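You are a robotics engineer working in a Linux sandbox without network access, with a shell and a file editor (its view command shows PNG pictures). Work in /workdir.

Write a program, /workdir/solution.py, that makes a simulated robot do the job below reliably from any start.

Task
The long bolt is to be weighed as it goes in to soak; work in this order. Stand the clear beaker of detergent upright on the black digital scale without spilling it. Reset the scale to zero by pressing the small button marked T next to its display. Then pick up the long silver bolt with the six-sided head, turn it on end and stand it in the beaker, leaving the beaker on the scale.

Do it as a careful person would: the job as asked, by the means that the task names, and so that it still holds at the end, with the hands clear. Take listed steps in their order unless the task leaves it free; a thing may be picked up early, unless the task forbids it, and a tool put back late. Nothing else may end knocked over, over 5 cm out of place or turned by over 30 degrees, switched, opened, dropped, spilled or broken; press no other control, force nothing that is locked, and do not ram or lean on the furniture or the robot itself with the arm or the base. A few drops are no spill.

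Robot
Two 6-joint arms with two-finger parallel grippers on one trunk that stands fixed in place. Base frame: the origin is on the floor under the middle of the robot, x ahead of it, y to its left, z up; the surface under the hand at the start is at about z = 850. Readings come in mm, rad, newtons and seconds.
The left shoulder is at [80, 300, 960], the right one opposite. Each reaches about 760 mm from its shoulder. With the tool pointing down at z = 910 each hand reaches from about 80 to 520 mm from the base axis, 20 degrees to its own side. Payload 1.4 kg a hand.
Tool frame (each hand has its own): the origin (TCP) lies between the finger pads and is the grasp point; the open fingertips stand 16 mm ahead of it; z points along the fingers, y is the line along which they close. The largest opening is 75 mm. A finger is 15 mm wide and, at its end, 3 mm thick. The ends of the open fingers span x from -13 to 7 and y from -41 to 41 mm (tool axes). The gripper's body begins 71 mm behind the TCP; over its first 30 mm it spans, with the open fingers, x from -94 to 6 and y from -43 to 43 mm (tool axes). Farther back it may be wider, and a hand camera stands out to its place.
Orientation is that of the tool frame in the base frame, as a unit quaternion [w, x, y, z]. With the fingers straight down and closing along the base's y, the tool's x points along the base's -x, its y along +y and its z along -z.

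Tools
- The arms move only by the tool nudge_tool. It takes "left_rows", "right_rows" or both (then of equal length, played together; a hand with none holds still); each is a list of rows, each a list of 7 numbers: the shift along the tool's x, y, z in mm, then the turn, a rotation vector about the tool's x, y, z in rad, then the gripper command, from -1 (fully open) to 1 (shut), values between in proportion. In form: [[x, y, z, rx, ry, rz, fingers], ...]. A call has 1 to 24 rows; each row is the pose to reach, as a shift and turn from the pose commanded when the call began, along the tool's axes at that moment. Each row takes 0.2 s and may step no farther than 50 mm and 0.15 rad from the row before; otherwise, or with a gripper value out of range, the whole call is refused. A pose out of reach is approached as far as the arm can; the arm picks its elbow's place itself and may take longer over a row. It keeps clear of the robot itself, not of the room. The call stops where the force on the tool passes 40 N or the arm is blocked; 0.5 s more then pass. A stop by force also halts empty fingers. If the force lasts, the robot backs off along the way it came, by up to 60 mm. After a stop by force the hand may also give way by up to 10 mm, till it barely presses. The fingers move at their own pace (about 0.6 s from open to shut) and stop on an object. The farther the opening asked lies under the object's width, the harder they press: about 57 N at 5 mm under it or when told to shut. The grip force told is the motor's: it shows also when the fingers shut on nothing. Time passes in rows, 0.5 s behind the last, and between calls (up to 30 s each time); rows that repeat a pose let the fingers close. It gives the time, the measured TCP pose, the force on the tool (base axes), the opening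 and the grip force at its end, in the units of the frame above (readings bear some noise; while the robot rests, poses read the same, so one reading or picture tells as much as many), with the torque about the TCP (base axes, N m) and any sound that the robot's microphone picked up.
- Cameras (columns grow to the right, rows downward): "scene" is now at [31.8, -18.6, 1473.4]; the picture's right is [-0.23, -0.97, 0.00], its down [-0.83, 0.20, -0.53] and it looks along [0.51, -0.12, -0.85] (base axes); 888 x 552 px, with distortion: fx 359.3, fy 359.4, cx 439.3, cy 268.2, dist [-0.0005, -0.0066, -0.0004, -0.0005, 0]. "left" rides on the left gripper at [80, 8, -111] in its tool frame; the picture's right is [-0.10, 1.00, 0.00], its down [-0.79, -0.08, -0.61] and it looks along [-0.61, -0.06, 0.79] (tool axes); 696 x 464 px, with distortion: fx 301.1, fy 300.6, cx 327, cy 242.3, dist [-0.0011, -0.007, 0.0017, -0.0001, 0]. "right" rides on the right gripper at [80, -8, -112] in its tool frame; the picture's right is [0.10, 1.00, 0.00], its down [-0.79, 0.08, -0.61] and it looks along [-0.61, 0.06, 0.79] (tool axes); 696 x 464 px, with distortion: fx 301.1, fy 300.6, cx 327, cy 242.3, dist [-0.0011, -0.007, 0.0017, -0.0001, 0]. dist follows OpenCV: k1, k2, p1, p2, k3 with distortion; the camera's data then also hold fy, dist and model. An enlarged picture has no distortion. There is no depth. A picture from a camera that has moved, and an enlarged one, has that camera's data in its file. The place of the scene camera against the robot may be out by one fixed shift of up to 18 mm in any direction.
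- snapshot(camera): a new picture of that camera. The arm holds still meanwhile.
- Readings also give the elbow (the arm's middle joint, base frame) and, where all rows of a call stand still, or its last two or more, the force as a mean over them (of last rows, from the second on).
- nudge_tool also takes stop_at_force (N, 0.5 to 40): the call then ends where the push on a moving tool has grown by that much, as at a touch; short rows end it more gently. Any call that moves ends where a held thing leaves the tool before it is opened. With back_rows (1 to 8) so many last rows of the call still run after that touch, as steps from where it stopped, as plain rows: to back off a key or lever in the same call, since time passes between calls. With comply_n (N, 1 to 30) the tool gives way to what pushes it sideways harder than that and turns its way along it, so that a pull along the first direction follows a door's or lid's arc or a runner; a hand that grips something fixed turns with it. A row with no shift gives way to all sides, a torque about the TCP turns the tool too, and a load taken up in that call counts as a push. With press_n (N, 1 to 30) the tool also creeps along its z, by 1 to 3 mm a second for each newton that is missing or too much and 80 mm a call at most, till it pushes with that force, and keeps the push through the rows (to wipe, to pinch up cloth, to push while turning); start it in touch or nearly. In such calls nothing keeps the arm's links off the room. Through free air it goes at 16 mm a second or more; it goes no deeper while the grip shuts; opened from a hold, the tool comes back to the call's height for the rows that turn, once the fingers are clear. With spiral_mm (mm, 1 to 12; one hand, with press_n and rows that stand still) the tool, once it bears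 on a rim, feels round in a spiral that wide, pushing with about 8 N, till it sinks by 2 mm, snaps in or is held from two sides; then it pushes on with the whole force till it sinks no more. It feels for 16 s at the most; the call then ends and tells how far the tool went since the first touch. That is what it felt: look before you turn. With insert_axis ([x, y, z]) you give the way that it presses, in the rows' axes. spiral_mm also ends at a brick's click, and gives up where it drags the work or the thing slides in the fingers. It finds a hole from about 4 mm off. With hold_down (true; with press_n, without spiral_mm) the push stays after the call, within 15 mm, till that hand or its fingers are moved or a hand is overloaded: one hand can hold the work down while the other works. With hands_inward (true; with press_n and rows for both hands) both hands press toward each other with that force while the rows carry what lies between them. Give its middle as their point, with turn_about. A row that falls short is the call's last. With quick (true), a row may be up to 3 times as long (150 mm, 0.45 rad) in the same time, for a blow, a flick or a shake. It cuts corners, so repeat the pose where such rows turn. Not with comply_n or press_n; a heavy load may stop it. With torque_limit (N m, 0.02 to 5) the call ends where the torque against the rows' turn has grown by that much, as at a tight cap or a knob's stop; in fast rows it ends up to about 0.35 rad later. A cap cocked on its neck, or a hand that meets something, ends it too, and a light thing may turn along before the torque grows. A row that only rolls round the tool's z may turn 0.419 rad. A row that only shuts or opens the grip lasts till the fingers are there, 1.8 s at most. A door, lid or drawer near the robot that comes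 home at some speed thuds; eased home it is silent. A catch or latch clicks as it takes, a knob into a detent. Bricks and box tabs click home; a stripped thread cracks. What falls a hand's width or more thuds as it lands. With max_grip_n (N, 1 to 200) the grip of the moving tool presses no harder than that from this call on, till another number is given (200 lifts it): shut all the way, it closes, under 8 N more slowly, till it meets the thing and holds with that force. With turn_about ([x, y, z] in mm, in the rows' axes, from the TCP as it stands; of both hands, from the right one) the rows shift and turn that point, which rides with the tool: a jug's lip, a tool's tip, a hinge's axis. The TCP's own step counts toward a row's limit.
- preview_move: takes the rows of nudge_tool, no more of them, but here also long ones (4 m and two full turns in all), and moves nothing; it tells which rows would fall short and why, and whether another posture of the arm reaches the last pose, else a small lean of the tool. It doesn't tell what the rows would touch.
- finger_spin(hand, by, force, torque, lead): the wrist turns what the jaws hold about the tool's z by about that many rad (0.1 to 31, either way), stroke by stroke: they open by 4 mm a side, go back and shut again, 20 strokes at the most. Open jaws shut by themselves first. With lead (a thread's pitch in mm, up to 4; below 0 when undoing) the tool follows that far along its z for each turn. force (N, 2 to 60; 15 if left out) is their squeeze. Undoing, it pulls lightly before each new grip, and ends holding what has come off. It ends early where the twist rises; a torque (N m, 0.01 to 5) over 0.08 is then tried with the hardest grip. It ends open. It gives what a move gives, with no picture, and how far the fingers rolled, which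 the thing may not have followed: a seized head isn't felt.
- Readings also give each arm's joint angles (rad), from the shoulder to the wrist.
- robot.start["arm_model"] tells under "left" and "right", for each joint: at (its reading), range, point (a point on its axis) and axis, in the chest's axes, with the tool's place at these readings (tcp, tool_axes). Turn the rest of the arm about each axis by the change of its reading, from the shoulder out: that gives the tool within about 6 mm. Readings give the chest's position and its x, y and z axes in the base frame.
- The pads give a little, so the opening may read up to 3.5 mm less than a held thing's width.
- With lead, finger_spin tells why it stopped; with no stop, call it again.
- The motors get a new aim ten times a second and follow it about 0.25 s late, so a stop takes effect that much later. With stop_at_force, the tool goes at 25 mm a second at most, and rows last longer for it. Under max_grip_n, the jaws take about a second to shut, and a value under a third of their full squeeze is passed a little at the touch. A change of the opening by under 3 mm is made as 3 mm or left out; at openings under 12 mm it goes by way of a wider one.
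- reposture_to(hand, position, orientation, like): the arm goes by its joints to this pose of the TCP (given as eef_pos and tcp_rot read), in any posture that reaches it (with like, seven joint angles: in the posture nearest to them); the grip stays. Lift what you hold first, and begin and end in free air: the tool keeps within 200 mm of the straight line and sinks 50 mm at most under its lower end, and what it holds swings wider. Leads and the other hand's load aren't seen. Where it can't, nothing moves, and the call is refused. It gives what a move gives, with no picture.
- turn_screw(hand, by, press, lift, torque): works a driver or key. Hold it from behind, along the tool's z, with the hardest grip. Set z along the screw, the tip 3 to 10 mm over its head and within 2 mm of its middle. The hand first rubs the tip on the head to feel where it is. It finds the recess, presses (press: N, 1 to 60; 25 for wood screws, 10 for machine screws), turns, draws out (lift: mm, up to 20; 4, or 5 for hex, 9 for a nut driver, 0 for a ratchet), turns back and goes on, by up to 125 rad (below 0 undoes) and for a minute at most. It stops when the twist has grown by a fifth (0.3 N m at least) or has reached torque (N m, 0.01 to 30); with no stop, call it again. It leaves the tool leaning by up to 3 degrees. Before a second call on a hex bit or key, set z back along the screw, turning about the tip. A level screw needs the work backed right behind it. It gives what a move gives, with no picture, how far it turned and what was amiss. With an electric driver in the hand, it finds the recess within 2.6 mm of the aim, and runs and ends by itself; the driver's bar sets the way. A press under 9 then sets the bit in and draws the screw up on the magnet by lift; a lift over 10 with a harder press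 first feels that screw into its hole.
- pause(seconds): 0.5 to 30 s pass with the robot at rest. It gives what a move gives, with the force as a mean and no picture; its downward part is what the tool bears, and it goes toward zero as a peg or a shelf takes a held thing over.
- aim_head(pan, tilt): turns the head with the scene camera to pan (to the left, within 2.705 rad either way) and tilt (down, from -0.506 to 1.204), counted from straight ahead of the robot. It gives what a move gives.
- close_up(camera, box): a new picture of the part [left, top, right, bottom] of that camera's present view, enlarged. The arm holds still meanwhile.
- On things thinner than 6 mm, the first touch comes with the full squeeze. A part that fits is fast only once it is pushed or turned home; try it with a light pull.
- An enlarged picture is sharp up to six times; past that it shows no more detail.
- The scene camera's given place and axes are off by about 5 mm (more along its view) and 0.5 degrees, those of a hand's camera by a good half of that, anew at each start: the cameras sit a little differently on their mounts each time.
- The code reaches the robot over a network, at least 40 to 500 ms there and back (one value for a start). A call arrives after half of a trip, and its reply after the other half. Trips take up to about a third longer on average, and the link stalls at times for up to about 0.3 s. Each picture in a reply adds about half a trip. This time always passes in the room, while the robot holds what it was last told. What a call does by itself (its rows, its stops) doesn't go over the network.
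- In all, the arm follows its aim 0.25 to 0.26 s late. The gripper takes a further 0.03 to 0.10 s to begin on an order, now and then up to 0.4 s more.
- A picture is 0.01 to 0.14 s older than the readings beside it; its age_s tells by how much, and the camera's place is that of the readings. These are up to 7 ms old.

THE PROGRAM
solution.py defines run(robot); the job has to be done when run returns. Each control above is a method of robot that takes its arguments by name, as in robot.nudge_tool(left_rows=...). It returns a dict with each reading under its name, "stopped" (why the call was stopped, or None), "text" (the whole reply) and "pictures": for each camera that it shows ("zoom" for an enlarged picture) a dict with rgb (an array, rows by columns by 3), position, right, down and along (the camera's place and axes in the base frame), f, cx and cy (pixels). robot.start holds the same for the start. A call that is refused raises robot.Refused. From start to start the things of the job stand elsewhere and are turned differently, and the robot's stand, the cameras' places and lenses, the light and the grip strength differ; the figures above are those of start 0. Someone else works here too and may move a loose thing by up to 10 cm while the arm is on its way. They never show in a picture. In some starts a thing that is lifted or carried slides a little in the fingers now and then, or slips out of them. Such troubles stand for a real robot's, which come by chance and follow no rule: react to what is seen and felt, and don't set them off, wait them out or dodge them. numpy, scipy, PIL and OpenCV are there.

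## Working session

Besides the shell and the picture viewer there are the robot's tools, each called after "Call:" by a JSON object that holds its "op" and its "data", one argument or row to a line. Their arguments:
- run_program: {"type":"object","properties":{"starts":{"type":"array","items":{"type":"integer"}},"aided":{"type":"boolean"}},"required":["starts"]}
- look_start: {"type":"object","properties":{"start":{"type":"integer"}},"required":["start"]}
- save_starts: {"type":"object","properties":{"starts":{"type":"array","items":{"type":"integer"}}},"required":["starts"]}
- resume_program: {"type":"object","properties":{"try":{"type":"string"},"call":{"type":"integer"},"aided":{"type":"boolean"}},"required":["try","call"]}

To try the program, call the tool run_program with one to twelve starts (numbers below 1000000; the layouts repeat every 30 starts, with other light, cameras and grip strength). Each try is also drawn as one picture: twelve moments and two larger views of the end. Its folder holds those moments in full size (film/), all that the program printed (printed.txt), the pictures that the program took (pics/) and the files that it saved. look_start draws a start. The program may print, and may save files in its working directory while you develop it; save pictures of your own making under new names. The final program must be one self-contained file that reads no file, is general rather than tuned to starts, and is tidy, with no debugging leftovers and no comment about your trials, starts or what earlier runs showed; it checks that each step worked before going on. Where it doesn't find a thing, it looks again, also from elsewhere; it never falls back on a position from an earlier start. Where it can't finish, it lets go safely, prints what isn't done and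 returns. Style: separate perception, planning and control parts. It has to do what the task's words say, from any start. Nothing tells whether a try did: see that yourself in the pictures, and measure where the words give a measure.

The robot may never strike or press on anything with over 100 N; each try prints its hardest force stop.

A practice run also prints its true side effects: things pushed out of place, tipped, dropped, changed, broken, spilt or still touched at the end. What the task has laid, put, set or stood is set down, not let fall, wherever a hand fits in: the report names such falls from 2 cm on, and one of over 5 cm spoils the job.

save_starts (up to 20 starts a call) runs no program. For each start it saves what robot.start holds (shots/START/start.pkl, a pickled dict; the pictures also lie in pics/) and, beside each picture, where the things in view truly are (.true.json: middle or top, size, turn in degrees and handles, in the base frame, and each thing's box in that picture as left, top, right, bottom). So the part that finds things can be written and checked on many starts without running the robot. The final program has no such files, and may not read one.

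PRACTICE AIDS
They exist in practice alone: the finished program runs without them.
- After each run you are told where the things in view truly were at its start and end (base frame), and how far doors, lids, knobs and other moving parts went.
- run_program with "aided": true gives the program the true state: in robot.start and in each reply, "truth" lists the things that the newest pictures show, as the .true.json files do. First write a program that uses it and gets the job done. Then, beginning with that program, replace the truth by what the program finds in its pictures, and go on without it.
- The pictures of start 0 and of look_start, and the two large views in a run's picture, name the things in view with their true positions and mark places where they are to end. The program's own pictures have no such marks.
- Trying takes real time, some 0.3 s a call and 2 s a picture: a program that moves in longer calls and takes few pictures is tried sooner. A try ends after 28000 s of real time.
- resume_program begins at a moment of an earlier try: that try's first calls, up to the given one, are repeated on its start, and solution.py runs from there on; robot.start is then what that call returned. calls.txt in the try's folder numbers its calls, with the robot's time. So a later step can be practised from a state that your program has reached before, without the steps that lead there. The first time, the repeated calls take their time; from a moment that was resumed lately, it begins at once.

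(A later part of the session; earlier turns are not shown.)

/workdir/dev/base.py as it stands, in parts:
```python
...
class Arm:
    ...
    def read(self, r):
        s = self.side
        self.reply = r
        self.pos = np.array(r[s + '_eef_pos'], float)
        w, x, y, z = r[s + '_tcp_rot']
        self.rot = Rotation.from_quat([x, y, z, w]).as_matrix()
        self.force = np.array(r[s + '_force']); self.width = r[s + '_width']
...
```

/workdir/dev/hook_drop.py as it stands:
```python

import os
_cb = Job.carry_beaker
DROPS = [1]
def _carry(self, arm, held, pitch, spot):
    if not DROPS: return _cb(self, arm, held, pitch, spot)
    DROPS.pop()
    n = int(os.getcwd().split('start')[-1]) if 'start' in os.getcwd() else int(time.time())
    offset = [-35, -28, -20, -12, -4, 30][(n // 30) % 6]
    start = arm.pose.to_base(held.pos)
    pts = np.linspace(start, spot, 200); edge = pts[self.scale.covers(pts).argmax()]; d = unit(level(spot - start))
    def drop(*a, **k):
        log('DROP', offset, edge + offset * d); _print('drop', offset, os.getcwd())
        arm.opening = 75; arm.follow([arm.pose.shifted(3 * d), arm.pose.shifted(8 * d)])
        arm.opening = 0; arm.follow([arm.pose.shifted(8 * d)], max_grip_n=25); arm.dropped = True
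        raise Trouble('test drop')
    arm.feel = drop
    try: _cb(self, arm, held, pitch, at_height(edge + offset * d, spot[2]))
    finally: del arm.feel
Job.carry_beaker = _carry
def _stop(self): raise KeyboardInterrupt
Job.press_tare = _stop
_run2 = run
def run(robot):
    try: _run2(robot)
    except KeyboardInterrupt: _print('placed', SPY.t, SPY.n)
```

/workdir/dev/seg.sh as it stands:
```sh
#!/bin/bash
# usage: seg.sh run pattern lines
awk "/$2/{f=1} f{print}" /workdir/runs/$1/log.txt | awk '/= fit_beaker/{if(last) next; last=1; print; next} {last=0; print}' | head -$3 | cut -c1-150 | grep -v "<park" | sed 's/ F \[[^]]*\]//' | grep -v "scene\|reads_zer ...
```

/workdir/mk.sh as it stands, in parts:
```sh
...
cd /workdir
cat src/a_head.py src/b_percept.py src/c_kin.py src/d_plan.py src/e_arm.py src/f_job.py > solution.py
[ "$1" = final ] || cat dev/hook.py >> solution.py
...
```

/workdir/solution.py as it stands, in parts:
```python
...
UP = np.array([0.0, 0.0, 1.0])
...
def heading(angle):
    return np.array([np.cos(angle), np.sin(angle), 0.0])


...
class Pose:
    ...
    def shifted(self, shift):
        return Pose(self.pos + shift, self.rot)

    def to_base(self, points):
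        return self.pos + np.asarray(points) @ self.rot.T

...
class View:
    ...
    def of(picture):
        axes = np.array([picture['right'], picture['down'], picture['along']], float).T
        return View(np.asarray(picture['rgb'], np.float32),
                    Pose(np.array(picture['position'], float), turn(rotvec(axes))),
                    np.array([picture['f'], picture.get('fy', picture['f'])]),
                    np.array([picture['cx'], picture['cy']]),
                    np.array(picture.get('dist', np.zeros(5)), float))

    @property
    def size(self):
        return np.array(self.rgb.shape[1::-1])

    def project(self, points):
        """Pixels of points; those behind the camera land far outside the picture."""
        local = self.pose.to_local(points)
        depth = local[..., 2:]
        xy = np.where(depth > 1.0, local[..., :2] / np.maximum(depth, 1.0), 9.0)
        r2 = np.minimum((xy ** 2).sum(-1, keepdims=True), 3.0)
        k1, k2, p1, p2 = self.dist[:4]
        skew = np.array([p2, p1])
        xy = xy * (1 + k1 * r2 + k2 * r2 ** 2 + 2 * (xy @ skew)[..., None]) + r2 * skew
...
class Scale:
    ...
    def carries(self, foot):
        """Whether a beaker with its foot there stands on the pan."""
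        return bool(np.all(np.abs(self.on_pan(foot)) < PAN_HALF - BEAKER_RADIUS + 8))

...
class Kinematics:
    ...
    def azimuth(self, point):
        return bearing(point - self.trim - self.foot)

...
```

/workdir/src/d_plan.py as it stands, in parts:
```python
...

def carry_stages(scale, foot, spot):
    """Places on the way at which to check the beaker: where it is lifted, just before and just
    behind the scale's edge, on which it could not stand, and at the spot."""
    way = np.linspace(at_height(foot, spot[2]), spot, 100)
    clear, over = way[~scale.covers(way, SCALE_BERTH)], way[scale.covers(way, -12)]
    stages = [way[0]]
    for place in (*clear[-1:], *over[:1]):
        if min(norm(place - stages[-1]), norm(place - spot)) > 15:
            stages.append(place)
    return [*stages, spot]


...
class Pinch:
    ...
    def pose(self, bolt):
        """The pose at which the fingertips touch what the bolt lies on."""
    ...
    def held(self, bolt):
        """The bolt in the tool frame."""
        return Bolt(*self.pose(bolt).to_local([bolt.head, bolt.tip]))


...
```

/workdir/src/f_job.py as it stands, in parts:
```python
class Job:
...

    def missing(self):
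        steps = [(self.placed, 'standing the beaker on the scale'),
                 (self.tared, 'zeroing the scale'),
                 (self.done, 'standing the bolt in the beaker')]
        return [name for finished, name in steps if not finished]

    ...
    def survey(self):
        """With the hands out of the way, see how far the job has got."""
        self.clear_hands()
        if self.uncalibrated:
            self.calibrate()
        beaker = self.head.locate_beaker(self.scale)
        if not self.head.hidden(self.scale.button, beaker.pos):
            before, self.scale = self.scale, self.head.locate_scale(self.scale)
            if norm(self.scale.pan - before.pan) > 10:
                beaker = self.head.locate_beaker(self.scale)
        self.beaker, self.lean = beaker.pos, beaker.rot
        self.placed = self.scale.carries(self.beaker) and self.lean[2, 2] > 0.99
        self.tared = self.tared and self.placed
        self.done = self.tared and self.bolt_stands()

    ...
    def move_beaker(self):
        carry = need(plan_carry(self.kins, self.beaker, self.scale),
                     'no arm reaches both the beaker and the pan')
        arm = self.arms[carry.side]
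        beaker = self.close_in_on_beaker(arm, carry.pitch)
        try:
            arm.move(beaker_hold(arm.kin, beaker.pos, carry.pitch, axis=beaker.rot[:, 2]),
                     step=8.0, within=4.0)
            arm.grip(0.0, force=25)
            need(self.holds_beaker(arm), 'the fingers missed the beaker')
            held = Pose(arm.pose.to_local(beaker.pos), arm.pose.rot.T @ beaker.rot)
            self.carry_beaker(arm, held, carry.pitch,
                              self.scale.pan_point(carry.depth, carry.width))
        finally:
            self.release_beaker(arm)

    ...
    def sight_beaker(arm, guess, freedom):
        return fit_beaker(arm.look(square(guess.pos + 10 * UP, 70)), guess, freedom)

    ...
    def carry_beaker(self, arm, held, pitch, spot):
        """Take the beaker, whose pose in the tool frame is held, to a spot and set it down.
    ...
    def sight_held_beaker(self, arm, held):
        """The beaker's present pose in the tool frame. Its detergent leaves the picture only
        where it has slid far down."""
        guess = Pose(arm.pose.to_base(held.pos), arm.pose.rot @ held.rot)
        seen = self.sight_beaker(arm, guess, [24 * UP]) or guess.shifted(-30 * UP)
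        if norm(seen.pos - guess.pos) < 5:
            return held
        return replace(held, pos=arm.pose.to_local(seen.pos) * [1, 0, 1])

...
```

Call:
{"op": "run_program", "data": {
  "starts": [629,397,582,577],
  "aided": true
}}

```text
start 629: the program ran to its end; ended at 119 s after 83 calls; force stops 0; side effects: none; picture: runs/030_start629/film.png
truly, at the start (base frame, mm): cup of bath detergent middle [489.0, 94.0, 897.0], turned 66.0 degrees; small digital scale pan top [678.0, -30.0, 868.0], turned -90.0 degrees; small digital scale tare button middle [574.0, -85.0, 869.0], slid to -0.0 (shut 0.0, open 2.0); long hex bolt middle [387.0, -74.0, 856.0], turned 137.0 degrees; face gear middle [505.0, -360.0, 857.0], turned -90.0 degrees; motor end shield middle [625.0, -400.0, 860.0], turned -90.0 degrees; scorched armature middle [420.0, -550.0, 871.0], turned -90.0 degrees; new armature middle [495.0, -550.0, 871.0], turned -90.0 degrees; grease brush middle [345.0, -570.0, 858.0], turned -90.0 degrees; hammer gear case middle [720.0, 306.0, 894.0], turned -67.0 degrees; hammer plug middle [637.0, 566.0, 866.0], turned -60.0 degrees; small digital scale middle [660.0, -30.0, 859.0], turned -90.0 degrees; fuse test key middle [621.0, -606.0, 880.0], slid to -0.0 (shut 0.0, open 2.0); hammer armature middle [746.0, 459.0, 893.0], turned to -0.0 degrees (shut 0.0, open 360.0); press ram middle [790.0, -320.0, 1042.0], slid to 0.0 (shut 0.0, open 32.0); armature tester switch middle [729.0, -594.0, 885.0], turned to -9.0 degrees (shut -9.0, open 9.0)
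truly, at the end (base frame, mm): cup of bath detergent middle [670.0, -36.0, 915.0], turned 92.0 degrees; small digital scale pan top [678.0, -30.0, 868.0], turned -90.0 degrees; small digital scale tare button middle [574.0, -85.0, 869.0], slid to -0.0 (shut 0.0, open 2.0); long hex bolt middle [387.0, -74.0, 856.0], turned 137.0 degrees; scorched armature middle [420.0, -550.0, 871.0], turned -90.0 degrees; face gear middle [505.0, -360.0, 857.0], turned -90.0 degrees; new armature middle [495.0, -550.0, 871.0], turned -90.0 degrees; grease brush middle [345.0, -570.0, 858.0], turned -90.0 degrees; crank gear in the case middle [664.0, 406.0, 917.0], turned to -0.0 degrees (shut 0.0, open 360.0); ball bearing started in its seat middle [625.0, -400.0, 872.0], slid to 0.0 (shut 0.0, open 6.0); motor end shield middle [625.0, -400.0, 860.0], turned -90.0 degrees; fuse test key middle [621.0, -606.0, 880.0], slid to -0.0 (shut 0.0, open 2.0); hammer plug middle [637.0, 566.0, 866.0], turned -60.0 degrees; hammer gear case middle [720.0, 306.0, 894.0], turned -67.0 degrees; press ram middle [790.0, -320.0, 1042.0], slid to 0.0 (shut 0.0, open 32.0); hammer armature middle [746.0, 459.0, 893.0], turned to -0.0 degrees (shut 0.0, open 360.0)
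truly, parts that move: small digital scale tare button slides from 0 (shut) to 2 (open) mm: -0 at the start, -0 to -0 on the way, -0 at the end; fuse test key slides from 0 (shut) to 2 (open) mm: -0 at the start, -0 to -0 on the way, -0 at the end; hammer armature turns from 0 (shut) to 360 (open) degrees: -0 at the start, -0 to -0 on the way, -0 at the end; press ram slides from 0 (shut) to 32 (open) mm: 0 at the start, 0 to 0 on the way, 0 at the end; armature tester switch turns from -9 (shut) to 9 (open) degrees: -9 at the start, -9 to -9 on the way, -9 at the end; ball bearing started in its seat slides from 0 (shut) to 6 (open) mm: 0 at the start, 0 to 0 on the way, 0 at the end; crank gear in the case turns from 0 (shut) to 360 (open) degrees: -0 at the start, -0 to -0 on the way, -0 at the end; bit case lid turns from 0 (shut) to 170 (open) degrees: -0 at the start, -0 to -0 on the way, -0 at the end
drop -20 /workdir/runs/030_start629
[68.2] Looking again: test drop.
placed 117.4 83

start 397: the program ran to its end; ended at 170 s after 130 calls; force stops 0; side effects: none; picture: runs/030_start397/film.png
truly, at the start (base frame, mm): cup of bath detergent middle [461.0, 230.0, 897.0], turned -113.0 degrees; small digital scale pan top [678.0, -30.0, 868.0], turned -90.0 degrees; small digital scale tare button middle [574.0, -85.0, 869.0], slid to -0.0 (shut 0.0, open 2.0); long hex bolt middle [527.0, -153.0, 856.0], turned 178.0 degrees; face gear middle [505.0, -360.0, 857.0], turned -90.0 degrees; ball bearing started in its seat middle [625.0, -400.0, 872.0], slid to 0.0 (shut 0.0, open 6.0); scorched armature middle [420.0, -550.0, 871.0], turned -90.0 degrees; motor end shield middle [625.0, -400.0, 860.0], turned -90.0 degrees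; new armature middle [495.0, -550.0, 871.0], turned -90.0 degrees; grease brush middle [345.0, -570.0, 858.0], turned -90.0 degrees; crank gear in the case middle [664.0, 406.0, 917.0], turned to -0.0 degrees (shut 0.0, open 360.0); fuse test key middle [621.0, -606.0, 880.0], slid to -0.0 (shut 0.0, open 2.0); small digital scale middle [660.0, -30.0, 859.0], turned -90.0 degrees; hammer gear case middle [720.0, 306.0, 894.0], turned -67.0 degrees; press ram middle [790.0, -320.0, 1042.0], slid to 0.0 (shut 0.0, open 32.0); hammer plug middle [637.0, 566.0, 866.0], turned -60.0 degrees
truly, at the end (base frame, mm): cup of bath detergent middle [685.0, -24.0, 915.0], turned -118.0 degrees; small digital scale pan top [678.0, -30.0, 868.0], turned -90.0 degrees; small digital scale tare button middle [574.0, -85.0, 869.0], slid to -0.0 (shut 0.0, open 2.0); long hex bolt middle [527.0, -153.0, 856.0], turned 178.0 degrees; scorched armature middle [420.0, -550.0, 871.0], turned -90.0 degrees; face gear middle [505.0, -360.0, 857.0], turned -90.0 degrees; new armature middle [495.0, -550.0, 871.0], turned -90.0 degrees; grease brush middle [345.0, -570.0, 858.0], turned -90.0 degrees; crank gear in the case middle [664.0, 406.0, 917.0], turned to -0.0 degrees (shut 0.0, open 360.0); ball bearing started in its seat middle [625.0, -400.0, 872.0], slid to 0.0 (shut 0.0, open 6.0); motor end shield middle [625.0, -400.0, 860.0], turned -90.0 degrees; hammer plug middle [637.0, 566.0, 866.0], turned -60.0 degrees; hammer gear case middle [720.0, 306.0, 894.0], turned -67.0 degrees; fuse test key middle [621.0, -606.0, 880.0], slid to -0.0 (shut 0.0, open 2.0); press ram middle [790.0, -320.0, 1042.0], slid to 0.0 (shut 0.0, open 32.0); hammer armature middle [746.0, 459.0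, 893.0], turned to -0.0 degrees (shut 0.0, open 360.0)
truly, parts that move: small digital scale tare button slides from 0 (shut) to 2 (open) mm: -0 at the start, -0 to -0 on the way, -0 at the end; ball bearing started in its seat slides from 0 (shut) to 6 (open) mm: 0 at the start, 0 to 0 on the way, 0 at the end; crank gear in the case turns from 0 (shut) to 360 (open) degrees: -0 at the start, -0 to -0 on the way, -0 at the end; fuse test key slides from 0 (shut) to 2 (open) mm: -0 at the start, -0 to -0 on the way, -0 at the end; press ram slides from 0 (shut) to 32 (open) mm: 0 at the start, 0 to 0 on the way, 0 at the end; armature tester switch turns from -9 (shut) to 9 (open) degrees: -9 at the start, -9 to -9 on the way, -9 at the end; hammer armature turns from 0 (shut) to 360 (open) degrees: -0 at the start, -0 to -0 on the way, -0 at the end; press lever turns from 0 (shut) to 140 (open) degrees: -0 at the start, -0 to -0 on the way, -0 at the end
drop -28 /workdir/runs/030_start397
[76.5] Looking again: test drop.
[114.6] Looking again: the right hand met nothing where it should have.
placed 169.2 130

start 582: the program ran to its end; ended at 116 s after 98 calls; force stops 0; side effects: none; picture: runs/030_start582/film.png
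truly, at the start (base frame, mm): cup of bath detergent middle [563.0, 130.0, 897.0], turned 94.0 degrees; small digital scale pan top [728.0, -80.0, 868.0], turned -90.0 degrees; small digital scale tare button middle [624.0, -135.0, 869.0], slid to -0.0 (shut 0.0, open 2.0); long hex bolt middle [524.0, -101.0, 856.0], turned -123.0 degrees; face gear middle [555.0, -410.0, 857.0], turned -90.0 degrees; scorched armature middle [470.0, -600.0, 871.0], turned -90.0 degrees; crank gear in the case middle [714.0, 356.0, 917.0], turned to -0.0 degrees (shut 0.0, open 360.0); new armature middle [545.0, -600.0, 871.0], turned -90.0 degrees; hammer gear case middle [770.0, 256.0, 894.0], turned -67.0 degrees; hammer plug middle [687.0, 516.0, 866.0], turned -60.0 degrees; small digital scale middle [710.0, -80.0, 859.0], turned -90.0 degrees; hammer armature middle [796.0, 409.0, 893.0], turned to -0.0 degrees (shut 0.0, open 360.0)
truly, at the end (base frame, mm): cup of bath detergent middle [714.0, -82.0, 915.0], turned 87.0 degrees; small digital scale pan top [728.0, -80.0, 868.0], turned -90.0 degrees; small digital scale tare button middle [624.0, -135.0, 869.0], slid to -0.0 (shut 0.0, open 2.0); long hex bolt middle [524.0, -101.0, 856.0], turned -123.0 degrees; face gear middle [555.0, -410.0, 857.0], turned -90.0 degrees; scorched armature middle [470.0, -600.0, 871.0], turned -90.0 degrees; grease brush middle [395.0, -620.0, 858.0], turned -90.0 degrees; new armature middle [545.0, -600.0, 871.0], turned -90.0 degrees; crank gear in the case middle [714.0, 356.0, 917.0], turned to -0.0 degrees (shut 0.0, open 360.0); ball bearing started in its seat middle [675.0, -450.0, 872.0], slid to 0.0 (shut 0.0, open 6.0); motor end shield middle [675.0, -450.0, 860.0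], turned -90.0 degrees; hammer plug middle [687.0, 516.0, 866.0], turned -60.0 degrees
truly, parts that move: small digital scale tare button slides from 0 (shut) to 2 (open) mm: -0 at the start, -0 to -0 on the way, -0 at the end; crank gear in the case turns from 0 (shut) to 360 (open) degrees: -0 at the start, -0 to -0 on the way, -0 at the end; hammer armature turns from 0 (shut) to 360 (open) degrees: -0 at the start, -0 to -0 on the way, -0 at the end; press ram slides from 0 (shut) to 32 (open) mm: 0 at the start, 0 to 0 on the way, 0 at the end; fuse test key slides from 0 (shut) to 2 (open) mm: -0 at the start, -0 to -0 on the way, -0 at the end; ball bearing started in its seat slides from 0 (shut) to 6 (open) mm: 0 at the start, 0 to 0 on the way, 0 at the end; bit case lid turns from 0 (shut) to 170 (open) degrees: -0 at the start, -0 to -0 on the way, -0 at the end; press lever turns from 0 (shut) to 140 (open) degrees: -0 at the start, -0 to -0 on the way, -0 at the end
drop -28 /workdir/runs/030_start582
[68.3] Looking again: test drop.
placed 115.2 98

start 577: the program ran to its end; ended at 153 s after 116 calls; force stops 0; side effects: none; picture: runs/030_start577/film.png
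truly, at the start (base frame, mm): cup of bath detergent middle [461.0, 230.0, 897.0], turned -113.0 degrees; small digital scale pan top [678.0, -30.0, 868.0], turned -90.0 degrees; small digital scale tare button middle [574.0, -85.0, 869.0], slid to -0.0 (shut 0.0, open 2.0); long hex bolt middle [527.0, -153.0, 856.0], turned 178.0 degrees; face gear middle [505.0, -360.0, 857.0], turned -90.0 degrees; ball bearing started in its seat middle [625.0, -400.0, 872.0], slid to 0.0 (shut 0.0, open 6.0); motor end shield middle [625.0, -400.0, 860.0], turned -90.0 degrees; scorched armature middle [420.0, -550.0, 871.0], turned -90.0 degrees; new armature middle [495.0, -550.0, 871.0], turned -90.0 degrees; grease brush middle [345.0, -570.0, 858.0], turned -90.0 degrees; crank gear in the case middle [664.0, 406.0, 917.0], turned to -0.0 degrees (shut 0.0, open 360.0); fuse test key middle [621.0, -606.0, 880.0], slid to -0.0 (shut 0.0, open 2.0); small digital scale middle [660.0, -30.0, 859.0], turned -90.0 degrees; hammer gear case middle [720.0, 306.0, 894.0], turned -67.0 degrees; hammer plug middle [637.0, 566.0, 866.0], turned -60.0 degrees; press ram middle [790.0, -320.0, 1042.0], slid to 0.0 (shut 0.0, open 32.0)
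truly, at the end (base frame, mm): cup of bath detergent middle [672.0, -31.0, 915.0], turned -138.0 degrees; small digital scale pan top [678.0, -30.0, 868.0], turned -90.0 degrees; small digital scale tare button middle [574.0, -85.0, 869.0], slid to -0.0 (shut 0.0, open 2.0); long hex bolt middle [527.0, -153.0, 856.0], turned 178.0 degrees; scorched armature middle [420.0, -550.0, 871.0], turned -90.0 degrees; face gear middle [505.0, -360.0, 857.0], turned -90.0 degrees; new armature middle [495.0, -550.0, 871.0], turned -90.0 degrees; grease brush middle [345.0, -570.0, 858.0], turned -90.0 degrees; crank gear in the case middle [664.0, 406.0, 917.0], turned to -0.0 degrees (shut 0.0, open 360.0); ball bearing started in its seat middle [625.0, -400.0, 872.0], slid to 0.0 (shut 0.0, open 6.0); motor end shield middle [625.0, -400.0, 860.0], turned -90.0 degrees; hammer plug middle [637.0, 566.0, 866.0], turned -60.0 degrees; hammer gear case middle [720.0, 306.0, 894.0], turned -67.0 degrees; fuse test key middle [621.0, -606.0, 880.0], slid to -0.0 (shut 0.0, open 2.0); press ram middle [790.0, -320.0, 1042.0], slid to 0.0 (shut 0.0, open 32.0); hammer armature middle [746.0, 459.0, 893.0], turned to -0.0 degrees (shut 0.0, open 360.0)
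truly, parts that move: small digital scale tare button slides from 0 (shut) to 2 (open) mm: -0 at the start, -0 to -0 on the way, -0 at the end; ball bearing started in its seat slides from 0 (shut) to 6 (open) mm: 0 at the start, 0 to 0 on the way, 0 at the end; crank gear in the case turns from 0 (shut) to 360 (open) degrees: -0 at the start, -0 to -0 on the way, -0 at the end; fuse test key slides from 0 (shut) to 2 (open) mm: -0 at the start, -0 to -0 on the way, -0 at the end; press ram slides from 0 (shut) to 32 (open) mm: 0 at the start, 0 to 0 on the way, 0 at the end; armature tester switch turns from -9 (shut) to 9 (open) degrees: -9 at the start, -9 to -9 on the way, -9 at the end; hammer armature turns from 0 (shut) to 360 (open) degrees: -0 at the start, -0 to -0 on the way, -0 at the end; press lever turns from 0 (shut) to 140 (open) degrees: -0 at the start, -0 to -0 on the way, -0 at the end
drop -28 /workdir/runs/030_start577
[68.7] Looking again: test drop.
[106.4] Looking again: a pose is out of reach of the right arm.
placed 151.7 116
```

```bash
cd /workdir; bash dev/seg.sh 030_start397 DROP 95 | cut -c1-200; bash dev/seg.sh 030_start577 DROP 75 | cut -c1-200; for r in 629 582; do bash dev/seg.sh 030_start$r DROP 34 | grep -v "close_in\|release" | cut -c1-200; done
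```

```text
DROP -28 [582. 72.3 863.9]
 #52 67.7 r 2r [588.5 72. 974.4] p64 w 74.9 0.1 drop<set_down |T cup [592.0, 75.0, 915.0] y -133.0 tilt 0 [868.0, 963.0]
 #53 69.9 r 1r [597.5 64.9 979.5] p65 w 34.8 0.1 drop<set_down |T cup [595.0, 89.0, 906.0] y -138.0 tilt 22 [842.0, 969.0]
 #54 71.3 r 2r [597.9 63.3 978.6] p65 w 6.0 0.1 grip<release_beaker 
 #55 73.0 r 5r [ 597.9 63.5 1017.1] p65 w 12.0 0.0 shift<release_beaker 
 #56 74.4 r 2r [ 598.2 63.1 1021. ] p65 w 74.9 0.0 grip<release_beaker 
 #57 76.5 r 7r [ 543.6 25.3 1033.4] p65 w 74.9 0.0 shift<release_beaker 
PRINT Looking again: test drop. = fit_beaker [596.3 75.8 850. ] tilt 0 to 0 = fit_lean [585. 63.1 862.7] tilt 22 to 90 = plan_carry Carry(right p60 -5 0)
 #62 87.6 r 15r [ 506.4 3.7 1008.6] p41 w 74.9 0.1 travel<close_in_on_beaker 
 #63 88.5 r 1r [ 504.7 6. 1003.4] p40 w 74.9 0.0 settle<travel<close_in_on_beaker 
 v064 right close_in_on_beaker = fit_beaker [584.4 68.5 864.6] tilt 22 to 90
 #65 91.0 r 7r [536.4 62.3 928.1] p61 w 74.9 0.1 move<close_in_on_beaker 
 #66 91.9 r 1r [537.3 60.8 925.6] p62 w 74.9 0.1 settle<move<close_in_on_beaker 
 v067 right sight_beaker = fit_beaker [584.3 70.9 865.1] tilt 22 to 90
 #68 95.0 r 10r [583.1 96.9 923.7] p62 w 74.9 0.1 move |T cup [600.0, 92.0, 906.0] y -134.0 tilt 27 [841.0, 971.0]
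 #69 96.4 r 2r [584.1 96.3 926.3] p62 w 68.4 21.2 grip |T cup [598.0, 92.0, 906.0] y -133.0 tilt 26 [841.0, 971.0]
 #70 98.3 r 6r [592.5 81.8 937.4] p58 w 68.4 20.9 move<_carry |T cup [601.0, 82.0, 915.0] y -126.0 tilt 18 [857.0, 973.0]
 #71 100.0 r 5r [593. 76.2 950.9] p57 w 68.4 20.8 settle<move |T cup [601.0, 76.0, 929.0] y -127.0 tilt 18 [870.0, 987.0]
 #72 101.5 r 4r [596.6 77.4 966. ] p60 w 68.4 20.7 settle<move |T cup [606.0, 78.0, 943.0] y -128.0 tilt 16 [886.0, 1000.0]
 v073 right sight_beaker = fit_beaker None
 #74 102.6 r 1r [597.3 77.9 986.3] p61 w 68.4 21.1 move<set_down |T cup [607.0, 79.0, 964.0] y -128.0 tilt 15 [907.0, 1020.0]
 #75 103.4 r 1r [596.5 79.6 980.5] p61 w 68.4 20.3 settle<move<set_down |T cup [607.0, 79.0, 958.0] y -128.0 tilt 15 [901.0, 1015.0]
 #76 104.3 r 1r [595.6 79.5 975.8] p60 w 68.4 20.8 feel |T cup [606.0, 78.0, 953.0] y -128.0 tilt 15 [897.0, 1010.0]
 #77 105.1 r 1r [596.7 79. 972.8] p61 w 68.4 20.4 feel |T cup [607.0, 79.0, 951.0] y -128.0 tilt 15 [894.0, 1007.0]
 #78 106.0 r 1r [595.1 79.1 964.5] p60 w 68.4 21.1 feel |T cup [606.0, 78.0, 942.0] y -128.0 tilt 16 [886.0, 999.0]
 #79 107.0 r 1r [597.2 78.7 966.5] p61 w 68.4 20.8 feel |T cup [607.0, 79.0, 944.0] y -128.0 tilt 15 [887.0, 1000.0]
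 #80 107.9 r 1r [595.9 79.9 961.2] p60 w 68.4 21.4 feel |T cup [607.0, 79.0, 939.0] y -128.0 tilt 15 [882.0, 996.0]
 #81 108.7 r 1r [595.7 79.7 957.2] p60 w 68.4 20.6 feel |T cup [606.0, 79.0, 935.0] y -128.0 tilt 15 [878.0, 991.0]
 #82 109.6 r 1r [596.6 79.4 956. ] p61 w 68.4 20.6 feel |T cup [607.0, 79.0, 934.0] y -128.0 tilt 15 [877.0, 990.0]
 #83 110.4 r 1r [596.7 79.5 952.6] p61 w 68.4 20.9 feel |T cup [607.0, 79.0, 930.0] y -128.0 tilt 15 [874.0, 987.0]
 #84 111.3 r 1r [596.2 79.3 948.8] p61 w 68.4 20.5 feel |T cup [607.0, 79.0, 927.0] y -128.0 tilt 15 [870.0, 983.0]
 #85 112.5 r 2r [597.3 80.6 951.8] p61 w 74.9 0.0 grip<release_beaker |T cup [606.0, 79.0, 914.0] y -149.0 tilt 4 [863.0, 965.0]
 #86 114.6 r 7r [545.9 43.8 964.3] p62 w 74.9 0.0 shift<release_beaker |T cup [600.0, 88.0, 906.0] y -129.0 tilt 23 [842.0, 969.0]
PRINT Looking again: the right hand met nothing where it should have. = fit_beaker [602.3 75.1 850. ] tilt 0 to 0 = fit_lean [591.7 61.7 862.7] tilt 22 to 90 = plan_carry Carry(right p60 -5 0)
 #92 126.8 r 15r [ 509.3 4.2 1005.2] p40 w 74.9 0.1 travel<close_in_on_beaker 
 v093 right close_in_on_beaker = fit_beaker [590.5 65.8 865.9] tilt 22 to 90
 #94 129.3 r 7r [543.1 59. 928.6] p61 w 74.9 0.0 move<close_in_on_beaker 
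 #95 130.2 r 1r [544.9 59.6 924.8] p62 w 74.9 0.0 settle<move<close_in_on_beaker 
 v096 right sight_beaker = fit_beaker [590.4 69.8 866. ] tilt 22 to 90
 #97 131.2 r 1r [543.7 61.1 924.6] p62 w 74.9 0.0 move<close_in_on_beaker 
 v098 right sight_beaker = fit_beaker [590.7 69.3 866. ] tilt 22 to 90
 #99 134.2 r 10r [588.6 95.4 928.5] p62 w 74.9 0.1 move |T cup [605.0, 90.0, 906.0] y -122.0 tilt 26 [841.0, 970.0]
 #100 135.4 r 2r [589.7 95. 929.1] p62 w 70.8 20.6 grip |T cup [603.0, 89.0, 906.0] y -122.0 tilt 25 [841.0, 970.0]
 #101 137.3 r 6r [596.6 76.6 942.8] p57 w 70.6 26.1 move<_carry |T cup [604.0, 76.0, 917.0] y -117.0 tilt 16 [860.0, 975.0]
 #102 138.9 r 5r [600.5 78. 953.5] p58 w 70.6 25.7 settle<move |T cup [608.0, 78.0, 927.0] y -117.0 tilt 14 [870.0, 984.0]
 #103 140.4 r 4r [601.8 77.4 961.1] p59 w 70.6 26.1 settle<move |T cup [610.0, 78.0, 935.0] y -117.0 tilt 13 [878.0, 991.0]
 v104 right sight_beaker

DROP -28 [591.2 73.1 863.4]
 #48 64.7 r 2r [597.5 71.2 973.6] p64 w 74.9 0.2 drop<set_down |T cup [601.0, 76.0, 914.0] y -125.0 tilt 6 [861.0, 966.0]
 #49 65.6 r 1r [603.7 63.4 975.3] p64 w 68.4 20.8 drop<set_down |T cup [607.0, 66.0, 915.0] y -127.0 tilt 4 [864.0, 966.0]
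 #50 66.7 r 2r [606.9 63.3 979.2] p65 w 74.9 0.2 grip<release_beaker |T cup [608.0, 84.0, 906.0] y -129.0 tilt 29 [840.0, 972.0]
 #51 68.7 r 7r [553.3 23.4 991.7] p65 w 74.9 0.1 shift<release_beaker 
PRINT Looking again: test drop. = fit_beaker [621. 71. 850.] tilt 0 to 0 = fit_lean [607.8 56.2 864.9] tilt 26 to 90 = plan_carry Carry(right p60 -5 0)
 #58 82.6 r 15r [ 523. 0.3 1005.7] p40 w 74.9 0.0 travel<close_in_on_beaker 
 v059 right close_in_on_beaker = fit_beaker [621.2 74.9 852.1] tilt 26 to 90
 #60 85.3 r 8r [566.5 68.1 922.7] p62 w 74.9 0.0 move<close_in_on_beaker 
 #61 86.1 r 1r [565.8 65.7 915. ] p62 w 74.9 0.0 settle<move<close_in_on_beaker 
 v062 right sight_beaker = fit_beaker [615.2 68.2 863.1] tilt 26 to 90
 #63 87.4 r 1r [566. 65.9 914.4] p62 w 74.9 0.0 move<close_in_on_beaker 
 #64 88.3 r 1r [566.3 63.5 913.9] p62 w 74.9 0.2 settle<move<close_in_on_beaker 
 #65 89.2 r 1r [566.5 64.1 914.7] p62 w 74.9 0.1 settle<move<close_in_on_beaker 
 #66 90.0 r 1r [566.9 63.8 915.5] p62 w 74.9 0.2 settle<move<close_in_on_beaker 
 #67 90.9 r 1r [568.8 64.8 922.2] p62 w 74.9 0.0 settle<move<close_in_on_beaker 
 v068 right sight_beaker = fit_beaker [616.6 66.1 864.4] tilt 26 to 90
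 #69 93.8 r 10r [614.3 98.7 941.3] p64 w 74.9 0.1 move |T cup [618.0, 92.0, 906.0] y -135.0 tilt 36 [840.0, 973.0]
 #70 95.3 r 4r [617.9 94.2 923.8] p63 w 74.9 0.1 settle<move |T cup [607.0, 85.0, 906.0] y -136.0 tilt 26 [841.0, 971.0]
 #71 96.7 r 2r [617.6 94.7 923.6] p62 w 67.1 21.3 grip |T cup [608.0, 84.0, 907.0] y -136.0 tilt 26 [842.0, 972.0]
 #72 99.3 r 7r [628.1 70.5 941.4] p57 w 66.8 26.8 move<_carry |T cup [613.0, 62.0, 922.0] y -130.0 tilt 14 [866.0, 979.0]
 #73 101.0 r 5r [630.7 74.9 961.7] p60 w 66.8 26.4 settle<move |T cup [616.0, 66.0, 942.0] y -130.0 tilt 12 [887.0, 997.0]
 v074 right sight_beaker = fit_beaker [615.8 65.6 891.8] tilt 15 to 36
 #75 102.9 r 5r [646. 49. 960.2] p60 w 66.8 26.9 move<_carry |T cup [630.0, 42.0, 940.0] y -132.0 tilt 12 [884.0, 995.0]
 v076 right sight_beaker = fit_beaker [630.5 40.7 890.5] tilt 15 to 33
 #77 104.3 r 2r [648.2 50.1 965.8] p60 w 74.9 0.1 grip<release_beaker |T cup [616.0, 34.0, 915.0] y -131.0 tilt 0 [868.0, 963.0]
 #78 106.4 r 7r [589.9 13.9 980.7] p61 w 74.9 0.0 shift<release_beaker 
PRINT Looking again: a pose is out of reach of the right arm. = fit_beaker [617. 31. 868.] tilt 0 to 0 = fit_lean [617. 31. 868.] tilt 0 to 0 = plan_carry Carry(right p60 -5 0)
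 #84 116.1 r 15r [ 530.6 -23.8 1010.2] p41 w 74.9 0.1 travel<close_in_on_beaker 
 v085 right close_in_on_beaker = fit_beaker [617. 35. 868.7] tilt 0 to 0
 #86 118.4 r 6r [568.5 5.4 940.2] p60 w 74.9 0.1 move<close_in_on_beaker 
 #87 119.3 r 1r [567.6 4.8 931.8] p60 w 74.9 0.1 settle<move<close_in_on_beaker 
 v088 right sight_beaker = fit_beaker [618.1 34.1 871.1] tilt 0 to 0
 #89 122.5 r 10r [616.9 34.3 932.7] p60 w 74.9 0.0 move 
 #90 124.0 r 2r [617.6 35. 932.6] p60 w 67.9 22.5 grip 
 #91 125.6 r 4r [612.3 31.1 936. ] p57 w 67.9 22.0 move<_carry |T cup [610.0, 30.0, 918.0] y -131.0 tilt 3 [868.0, 968.0]
 #92 127.3 r 5r [617.3 34.9 946.4] p59 w 67.9 21.9 settle<move |T cup [616.0, 33.0, 929.0] y -131.0 tilt 1 [880.0, 977.0]

DROP -20 [543.8 69.3 857.4]
 #44 63.2 r 2r [549.2 67.3 960.8] p59 w 75.0 0.1 drop<set_down |T cup [540.0, 58.0, 915.0] y 53.0 tilt 3 [865.0, 965.0]
 #45 64.7 r 1r [555.9 63.2 963.4] p59 w 67.8 22.1 drop<set_down |T cup [548.0, 52.0, 915.0] y 53.0 tilt 1 [867.0, 964.0]
PRINT Looking again: test drop. |T cup [518.0, 44.0, 906.0] y 103.0 tilt 21 [845.0, 968.0] = fit_beaker [537.6 46.3 850. ] tilt 0 to 0 = fit_lean [536.3 46.3 862.7] tilt 22 to 165 = plan_carry Carry(r
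 v056 right sight_beaker = fit_beaker [544.4 54.2 862.5] tilt 22 to 165
 #57 86.9 r 10r [518. 61.3 920.1] p60 w 75.0 0.0 move |T cup [519.0, 47.0, 906.0] y 104.0 tilt 22 [843.0, 969.0]
 #58 88.4 r 2r [519.6 60.3 921.5] p60 w 67.8 21.2 grip |T cup [519.0, 48.0, 906.0] y 105.0 tilt 22 [843.0, 969.0]
 #59 90.3 r 6r [524.7 41.2 931.7] p54 w 67.8 21.4 move<_carry |T cup [520.0, 31.0, 915.0] y 106.0 tilt 7 [862.0, 967.0]
 #60 92.2 r 6r [530.7 44. 963.2] p57 w 67.8 22.2 settle<move |T cup [526.0, 35.0, 945.0] y 106.0 tilt 11 [890.0, 1001.0]

DROP -28 [645.2 26.9 862.9]
 #55 64.0 r 2r [650.2 25.6 967.8] p65 w 75.1 0.0 drop<set_down |T cup [642.0, 26.0, 916.0] y 81.0 tilt 1 [868.0, 964.0]
 #56 65.2 r 1r [656.8 16.8 970.1] p65 w 68.5 22.3 drop<set_down |T cup [649.0, 14.0, 916.0] y 78.0 tilt 0 [868.0, 963.0]
PRINT Looking again: test drop. = fit_beaker [666.3 26.4 850. ] tilt 0 to 0 = fit_lean [654.2 14.4 862.7] tilt 22 to 90 = plan_carry Carry(right p64 -10 0)
 v068 right sight_beaker = fit_beaker [660.8 21.9 864.4] tilt 22 to 90
 #69 86.0 r 10r [659.9 48.2 924.2] p66 w 75.1 0.1 move |T cup [664.0, 41.0, 908.0] y 84.0 tilt 32 [846.0, 970.0]
 #70 87.1 r 2r [660.6 47.7 925. ] p66 w 71.8 21.6 grip |T cup [663.0, 42.0, 908.0] y 83.0 tilt 33 [846.0, 970.0]
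 #71 88.9 r 6r [665.7 27.6 943.8] p61 w 71.4 21.2 move<_carry |T cup [665.0, 26.0, 925.0] y 89.0 tilt 25 [860.0, 989.0]
 #72 90.5 r 5r [670.2 28.7 950.3] p63 w 71.4 20.7 settle<move |T cup [669.0, 28.0, 930.0] y 88.0 tilt 23 [866.0, 994.0]
```

```bash
cd /workdir; python - <<'E'
p='src/d_plan.py'; s=open(p).read()
s=s.replace('''def carry_stages(''','''def righting_pitch(kin, beaker, pitch):
    """A beaker that was gripped leaning away is righted as far as the hand camera has room."""
    away = np.arcsin(beaker.rot[:, 2] @ heading(kin.azimuth(beaker.pos)))
    return max(pitch, min(pitch + away, np.radians(72)))


def carry_stages(''')
open(p,'w').write(s)
p='src/f_job.py'; s=open(p).read()
s=s.replace('''            self.carry_beaker(arm, held, carry.pitch,
''','''            self.carry_beaker(arm, held, righting_pitch(arm.kin, beaker, carry.pitch),
''')
s=s.replace('''        """The beaker's present pose in the tool frame. Its detergent leaves the picture only
        where it has slid far down."""
        guess = Pose(arm.pose.to_base(held.pos), arm.pose.rot @ held.rot)
        seen = self.sight_beaker(arm, guess, [24 * UP]) or guess.shifted(-30 * UP)
''','''        """The beaker's present pose in the tool frame. If it was gripped upright, its detergent
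        leaves the picture only where it has slid far down."""
        guess = Pose(arm.pose.to_base(held.pos), arm.pose.rot @ held.rot)
        unseen = guess.shifted(-30 * UP) if self.upright else guess
        seen = self.sight_beaker(arm, guess, [24 * UP]) or unseen
''')
s=s.replace("self.scale.carries(self.beaker) and self.lean[2, 2] > 0.99","self.scale.carries(self.beaker) and self.upright")
s=s.replace('''    def missing(self):''','''    @property
    def upright(self):
        return self.lean[2, 2] > np.cos(np.radians(5))

    def missing(self):''')
open(p,'w').write(s)
E
./mk.sh; cat dev/hook_drop.py >> solution.py; awk 'length>100' src/*.py
```

```text
(no output)
```

Call:
{"op": "run_program", "data": {
  "starts": [757,762,785],
  "aided": true
}}

```text
start 757: the program ran to its end; ended at 119 s after 99 calls; force stops 0; side effects: none; picture: runs/031_start757/film.png
truly, at the start (base frame, mm): cup of bath detergent middle [461.0, 230.0, 897.0], turned -113.0 degrees; small digital scale pan top [678.0, -30.0, 868.0], turned -90.0 degrees; small digital scale tare button middle [574.0, -85.0, 869.0], slid to -0.0 (shut 0.0, open 2.0); long hex bolt middle [527.0, -153.0, 856.0], turned 178.0 degrees; face gear middle [505.0, -360.0, 857.0], turned -90.0 degrees; ball bearing started in its seat middle [625.0, -400.0, 872.0], slid to 0.0 (shut 0.0, open 6.0); motor end shield middle [625.0, -400.0, 860.0], turned -90.0 degrees; scorched armature middle [420.0, -550.0, 871.0], turned -90.0 degrees; new armature middle [495.0, -550.0, 871.0], turned -90.0 degrees; grease brush middle [345.0, -570.0, 858.0], turned -90.0 degrees; crank gear in the case middle [664.0, 406.0, 917.0], turned to -0.0 degrees (shut 0.0, open 360.0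); small digital scale middle [660.0, -30.0, 859.0], turned -90.0 degrees; fuse test key middle [621.0, -606.0, 880.0], slid to -0.0 (shut 0.0, open 2.0); hammer gear case middle [720.0, 306.0, 894.0], turned -67.0 degrees; hammer plug middle [637.0, 566.0, 866.0], turned -60.0 degrees; press ram middle [790.0, -320.0, 1042.0], slid to 0.0 (shut 0.0, open 32.0)
truly, at the end (base frame, mm): cup of bath detergent middle [685.0, -29.0, 915.0], turned -138.0 degrees; small digital scale pan top [678.0, -30.0, 868.0], turned -90.0 degrees; small digital scale tare button middle [574.0, -85.0, 869.0], slid to -0.0 (shut 0.0, open 2.0); long hex bolt middle [527.0, -153.0, 856.0], turned 178.0 degrees; scorched armature middle [420.0, -550.0, 871.0], turned -90.0 degrees; face gear middle [505.0, -360.0, 857.0], turned -90.0 degrees; new armature middle [495.0, -550.0, 871.0], turned -90.0 degrees; grease brush middle [345.0, -570.0, 858.0], turned -90.0 degrees; crank gear in the case middle [664.0, 406.0, 917.0], turned to -0.0 degrees (shut 0.0, open 360.0); ball bearing started in its seat middle [625.0, -400.0, 872.0], slid to 0.0 (shut 0.0, open 6.0); motor end shield middle [625.0, -400.0, 860.0], turned -90.0 degrees; hammer plug middle [637.0, 566.0, 866.0], turned -60.0 degrees; fuse test key middle [621.0, -606.0, 880.0], slid to -0.0 (shut 0.0, open 2.0); hammer gear case middle [720.0, 306.0, 894.0], turned -67.0 degrees; hammer armature middle [746.0, 459.0, 893.0], turned to -0.0 degrees (shut 0.0, open 360.0); press ram middle [790.0, -320.0, 1042.0], slid to 0.0 (shut 0.0, open 32.0)
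truly, parts that move: small digital scale tare button slides from 0 (shut) to 2 (open) mm: -0 at the start, -0 to -0 on the way, -0 at the end; ball bearing started in its seat slides from 0 (shut) to 6 (open) mm: 0 at the start, 0 to 0 on the way, 0 at the end; crank gear in the case turns from 0 (shut) to 360 (open) degrees: -0 at the start, -0 to -0 on the way, -0 at the end; fuse test key slides from 0 (shut) to 2 (open) mm: -0 at the start, -0 to -0 on the way, -0 at the end; press ram slides from 0 (shut) to 32 (open) mm: 0 at the start, 0 to 0 on the way, 0 at the end; armature tester switch turns from -9 (shut) to 9 (open) degrees: -9 at the start, -9 to -9 on the way, -9 at the end; hammer armature turns from 0 (shut) to 360 (open) degrees: -0 at the start, -0 to -0 on the way, -0 at the end; press lever turns from 0 (shut) to 140 (open) degrees: -0 at the start, -0 to -0 on the way, -0 at the end
drop -28 /workdir/runs/031_start757
[70.5] Looking again: test drop.
placed 118.3 99

start 762: the program ran to its end; ended at 173 s after 114 calls; force stops 0; side effects: none; picture: runs/031_start762/film.png
truly, at the start (base frame, mm): cup of bath detergent middle [563.0, 130.0, 897.0], turned 94.0 degrees; small digital scale pan top [728.0, -80.0, 868.0], turned -90.0 degrees; small digital scale tare button middle [624.0, -135.0, 869.0], slid to -0.0 (shut 0.0, open 2.0); long hex bolt middle [524.0, -101.0, 856.0], turned -123.0 degrees; face gear middle [555.0, -410.0, 857.0], turned -90.0 degrees; scorched armature middle [470.0, -600.0, 871.0], turned -90.0 degrees; crank gear in the case middle [714.0, 356.0, 917.0], turned to -0.0 degrees (shut 0.0, open 360.0); new armature middle [545.0, -600.0, 871.0], turned -90.0 degrees; hammer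 gear case middle [770.0, 256.0, 894.0], turned -67.0 degrees; hammer plug middle [687.0, 516.0, 866.0], turned -60.0 degrees; small digital scale middle [710.0, -80.0, 859.0], turned -90.0 degrees; hammer armature middle [796.0, 409.0, 893.0], turned to -0.0 degrees (shut 0.0, open 360.0)
truly, at the end (base frame, mm): cup of bath detergent middle [721.0, -79.0, 915.0], turned 65.0 degrees; small digital scale pan top [728.0, -80.0, 868.0], turned -90.0 degrees; small digital scale tare button middle [624.0, -135.0, 869.0], slid to -0.0 (shut 0.0, open 2.0); long hex bolt middle [524.0, -101.0, 856.0], turned -123.0 degrees; face gear middle [555.0, -410.0, 857.0], turned -90.0 degrees; scorched armature middle [470.0, -600.0, 871.0], turned -90.0 degrees; grease brush middle [395.0, -620.0, 858.0], turned -90.0 degrees; new armature middle [545.0, -600.0, 871.0], turned -90.0 degrees; crank gear in the case middle [714.0, 356.0, 917.0], turned to -0.0 degrees (shut 0.0, open 360.0); ball bearing started in its seat middle [675.0, -450.0, 872.0], slid to 0.0 (shut 0.0, open 6.0); motor end shield middle [675.0, -450.0, 860.0], turned -90.0 degrees; hammer plug middle [687.0, 516.0, 866.0], turned -60.0 degrees
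truly, parts that move: small digital scale tare button slides from 0 (shut) to 2 (open) mm: -0 at the start, -0 to -0 on the way, -0 at the end; crank gear in the case turns from 0 (shut) to 360 (open) degrees: -0 at the start, -0 to -0 on the way, -0 at the end; hammer armature turns from 0 (shut) to 360 (open) degrees: -0 at the start, -0 to -0 on the way, -0 at the end; press ram slides from 0 (shut) to 32 (open) mm: 0 at the start, 0 to 0 on the way, 0 at the end; fuse test key slides from 0 (shut) to 2 (open) mm: -0 at the start, -0 to -0 on the way, -0 at the end; ball bearing started in its seat slides from 0 (shut) to 6 (open) mm: 0 at the start, 0 to 0 on the way, 0 at the end; bit case lid turns from 0 (shut) to 170 (open) degrees: -0 at the start, -0 to -0 on the way, -0 at the end; press lever turns from 0 (shut) to 140 (open) degrees: -0 at the start, -0 to -0 on the way, -0 at the end
drop -28 /workdir/runs/031_start762
[97.2] Looking again: test drop.
placed 171.3 114

start 785: the program ran to its end; ended at 166 s after 103 calls; force stops 0; side effects: none; picture: runs/031_start785/film.png
truly, at the start (base frame, mm): cup of bath detergent middle [505.0, 232.0, 897.0], turned -43.0 degrees; small digital scale pan top [728.0, 20.0, 868.0], turned -90.0 degrees; small digital scale tare button middle [624.0, -35.0, 869.0], slid to -0.0 (shut 0.0, open 2.0); long hex bolt middle [436.0, -120.0, 856.0], turned -178.0 degrees; face gear middle [555.0, -310.0, 857.0], turned -90.0 degrees; scorched armature middle [470.0, -500.0, 871.0], turned -90.0 degrees; grease brush middle [395.0, -520.0, 858.0], turned -90.0 degrees; new armature middle [545.0, -500.0, 871.0], turned -90.0 degrees; ball bearing started in its seat middle [675.0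, -350.0, 872.0], slid to 0.0 (shut 0.0, open 6.0); motor end shield middle [675.0, -350.0, 860.0], turned -90.0 degrees; fuse test key middle [671.0, -556.0, 880.0], slid to -0.0 (shut 0.0, open 2.0); cartridge fuse middle [660.0, -639.0, 855.0], turned -90.0 degrees; crank gear in the case middle [714.0, 456.0, 917.0], turned to -0.0 degrees (shut 0.0, open 360.0); cartridge fuse middle [690.0, -639.0, 855.0], turned -90.0 degrees; small digital scale middle [710.0, 20.0, 859.0], turned -90.0 degrees
truly, at the end (base frame, mm): cup of bath detergent middle [717.0, 26.0, 915.0], turned -76.0 degrees; small digital scale pan top [728.0, 20.0, 868.0], turned -90.0 degrees; small digital scale tare button middle [624.0, -35.0, 869.0], slid to -0.0 (shut 0.0, open 2.0); long hex bolt middle [436.0, -120.0, 856.0], turned -178.0 degrees; scorched armature middle [470.0, -500.0, 871.0], turned -90.0 degrees; grease brush middle [395.0, -520.0, 858.0], turned -90.0 degrees; new armature middle [545.0, -500.0, 871.0], turned -90.0 degrees; face gear middle [555.0, -310.0, 857.0], turned -90.0 degrees; ball bearing started in its seat middle [675.0, -350.0, 872.0], slid to 0.0 (shut 0.0, open 6.0); crank gear in the case middle [714.0, 456.0, 917.0], turned to -0.0 degrees (shut 0.0, open 360.0); motor end shield middle [675.0, -350.0, 860.0], turned -90.0 degrees; fuse test key middle [671.0, -556.0, 880.0], slid to -0.0 (shut 0.0, open 2.0)
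truly, parts that move: small digital scale tare button slides from 0 (shut) to 2 (open) mm: -0 at the start, -0 to -0 on the way, -0 at the end; ball bearing started in its seat slides from 0 (shut) to 6 (open) mm: 0 at the start, 0 to 0 on the way, 0 at the end; fuse test key slides from 0 (shut) to 2 (open) mm: -0 at the start, -0 to -0 on the way, -0 at the end; crank gear in the case turns from 0 (shut) to 360 (open) degrees: -0 at the start, -0 to -0 on the way, -0 at the end; press ram slides from 0 (shut) to 32 (open) mm: 0 at the start, 0 to 0 on the way, 0 at the end; armature tester switch turns from -9 (shut) to 9 (open) degrees: -9 at the start, -9 to -9 on the way, -9 at the end; vice jaw slides from 0 (shut) to 80 (open) mm: 0 at the start, 0 to 0 on the way, 0 at the end; hammer armature turns from 0 (shut) to 360 (open) degrees: -0 at the start, -0 to -0 on the way, -0 at the end
drop -20 /workdir/runs/031_start785
[89.3] Looking again: test drop.
placed 163.7 103
```

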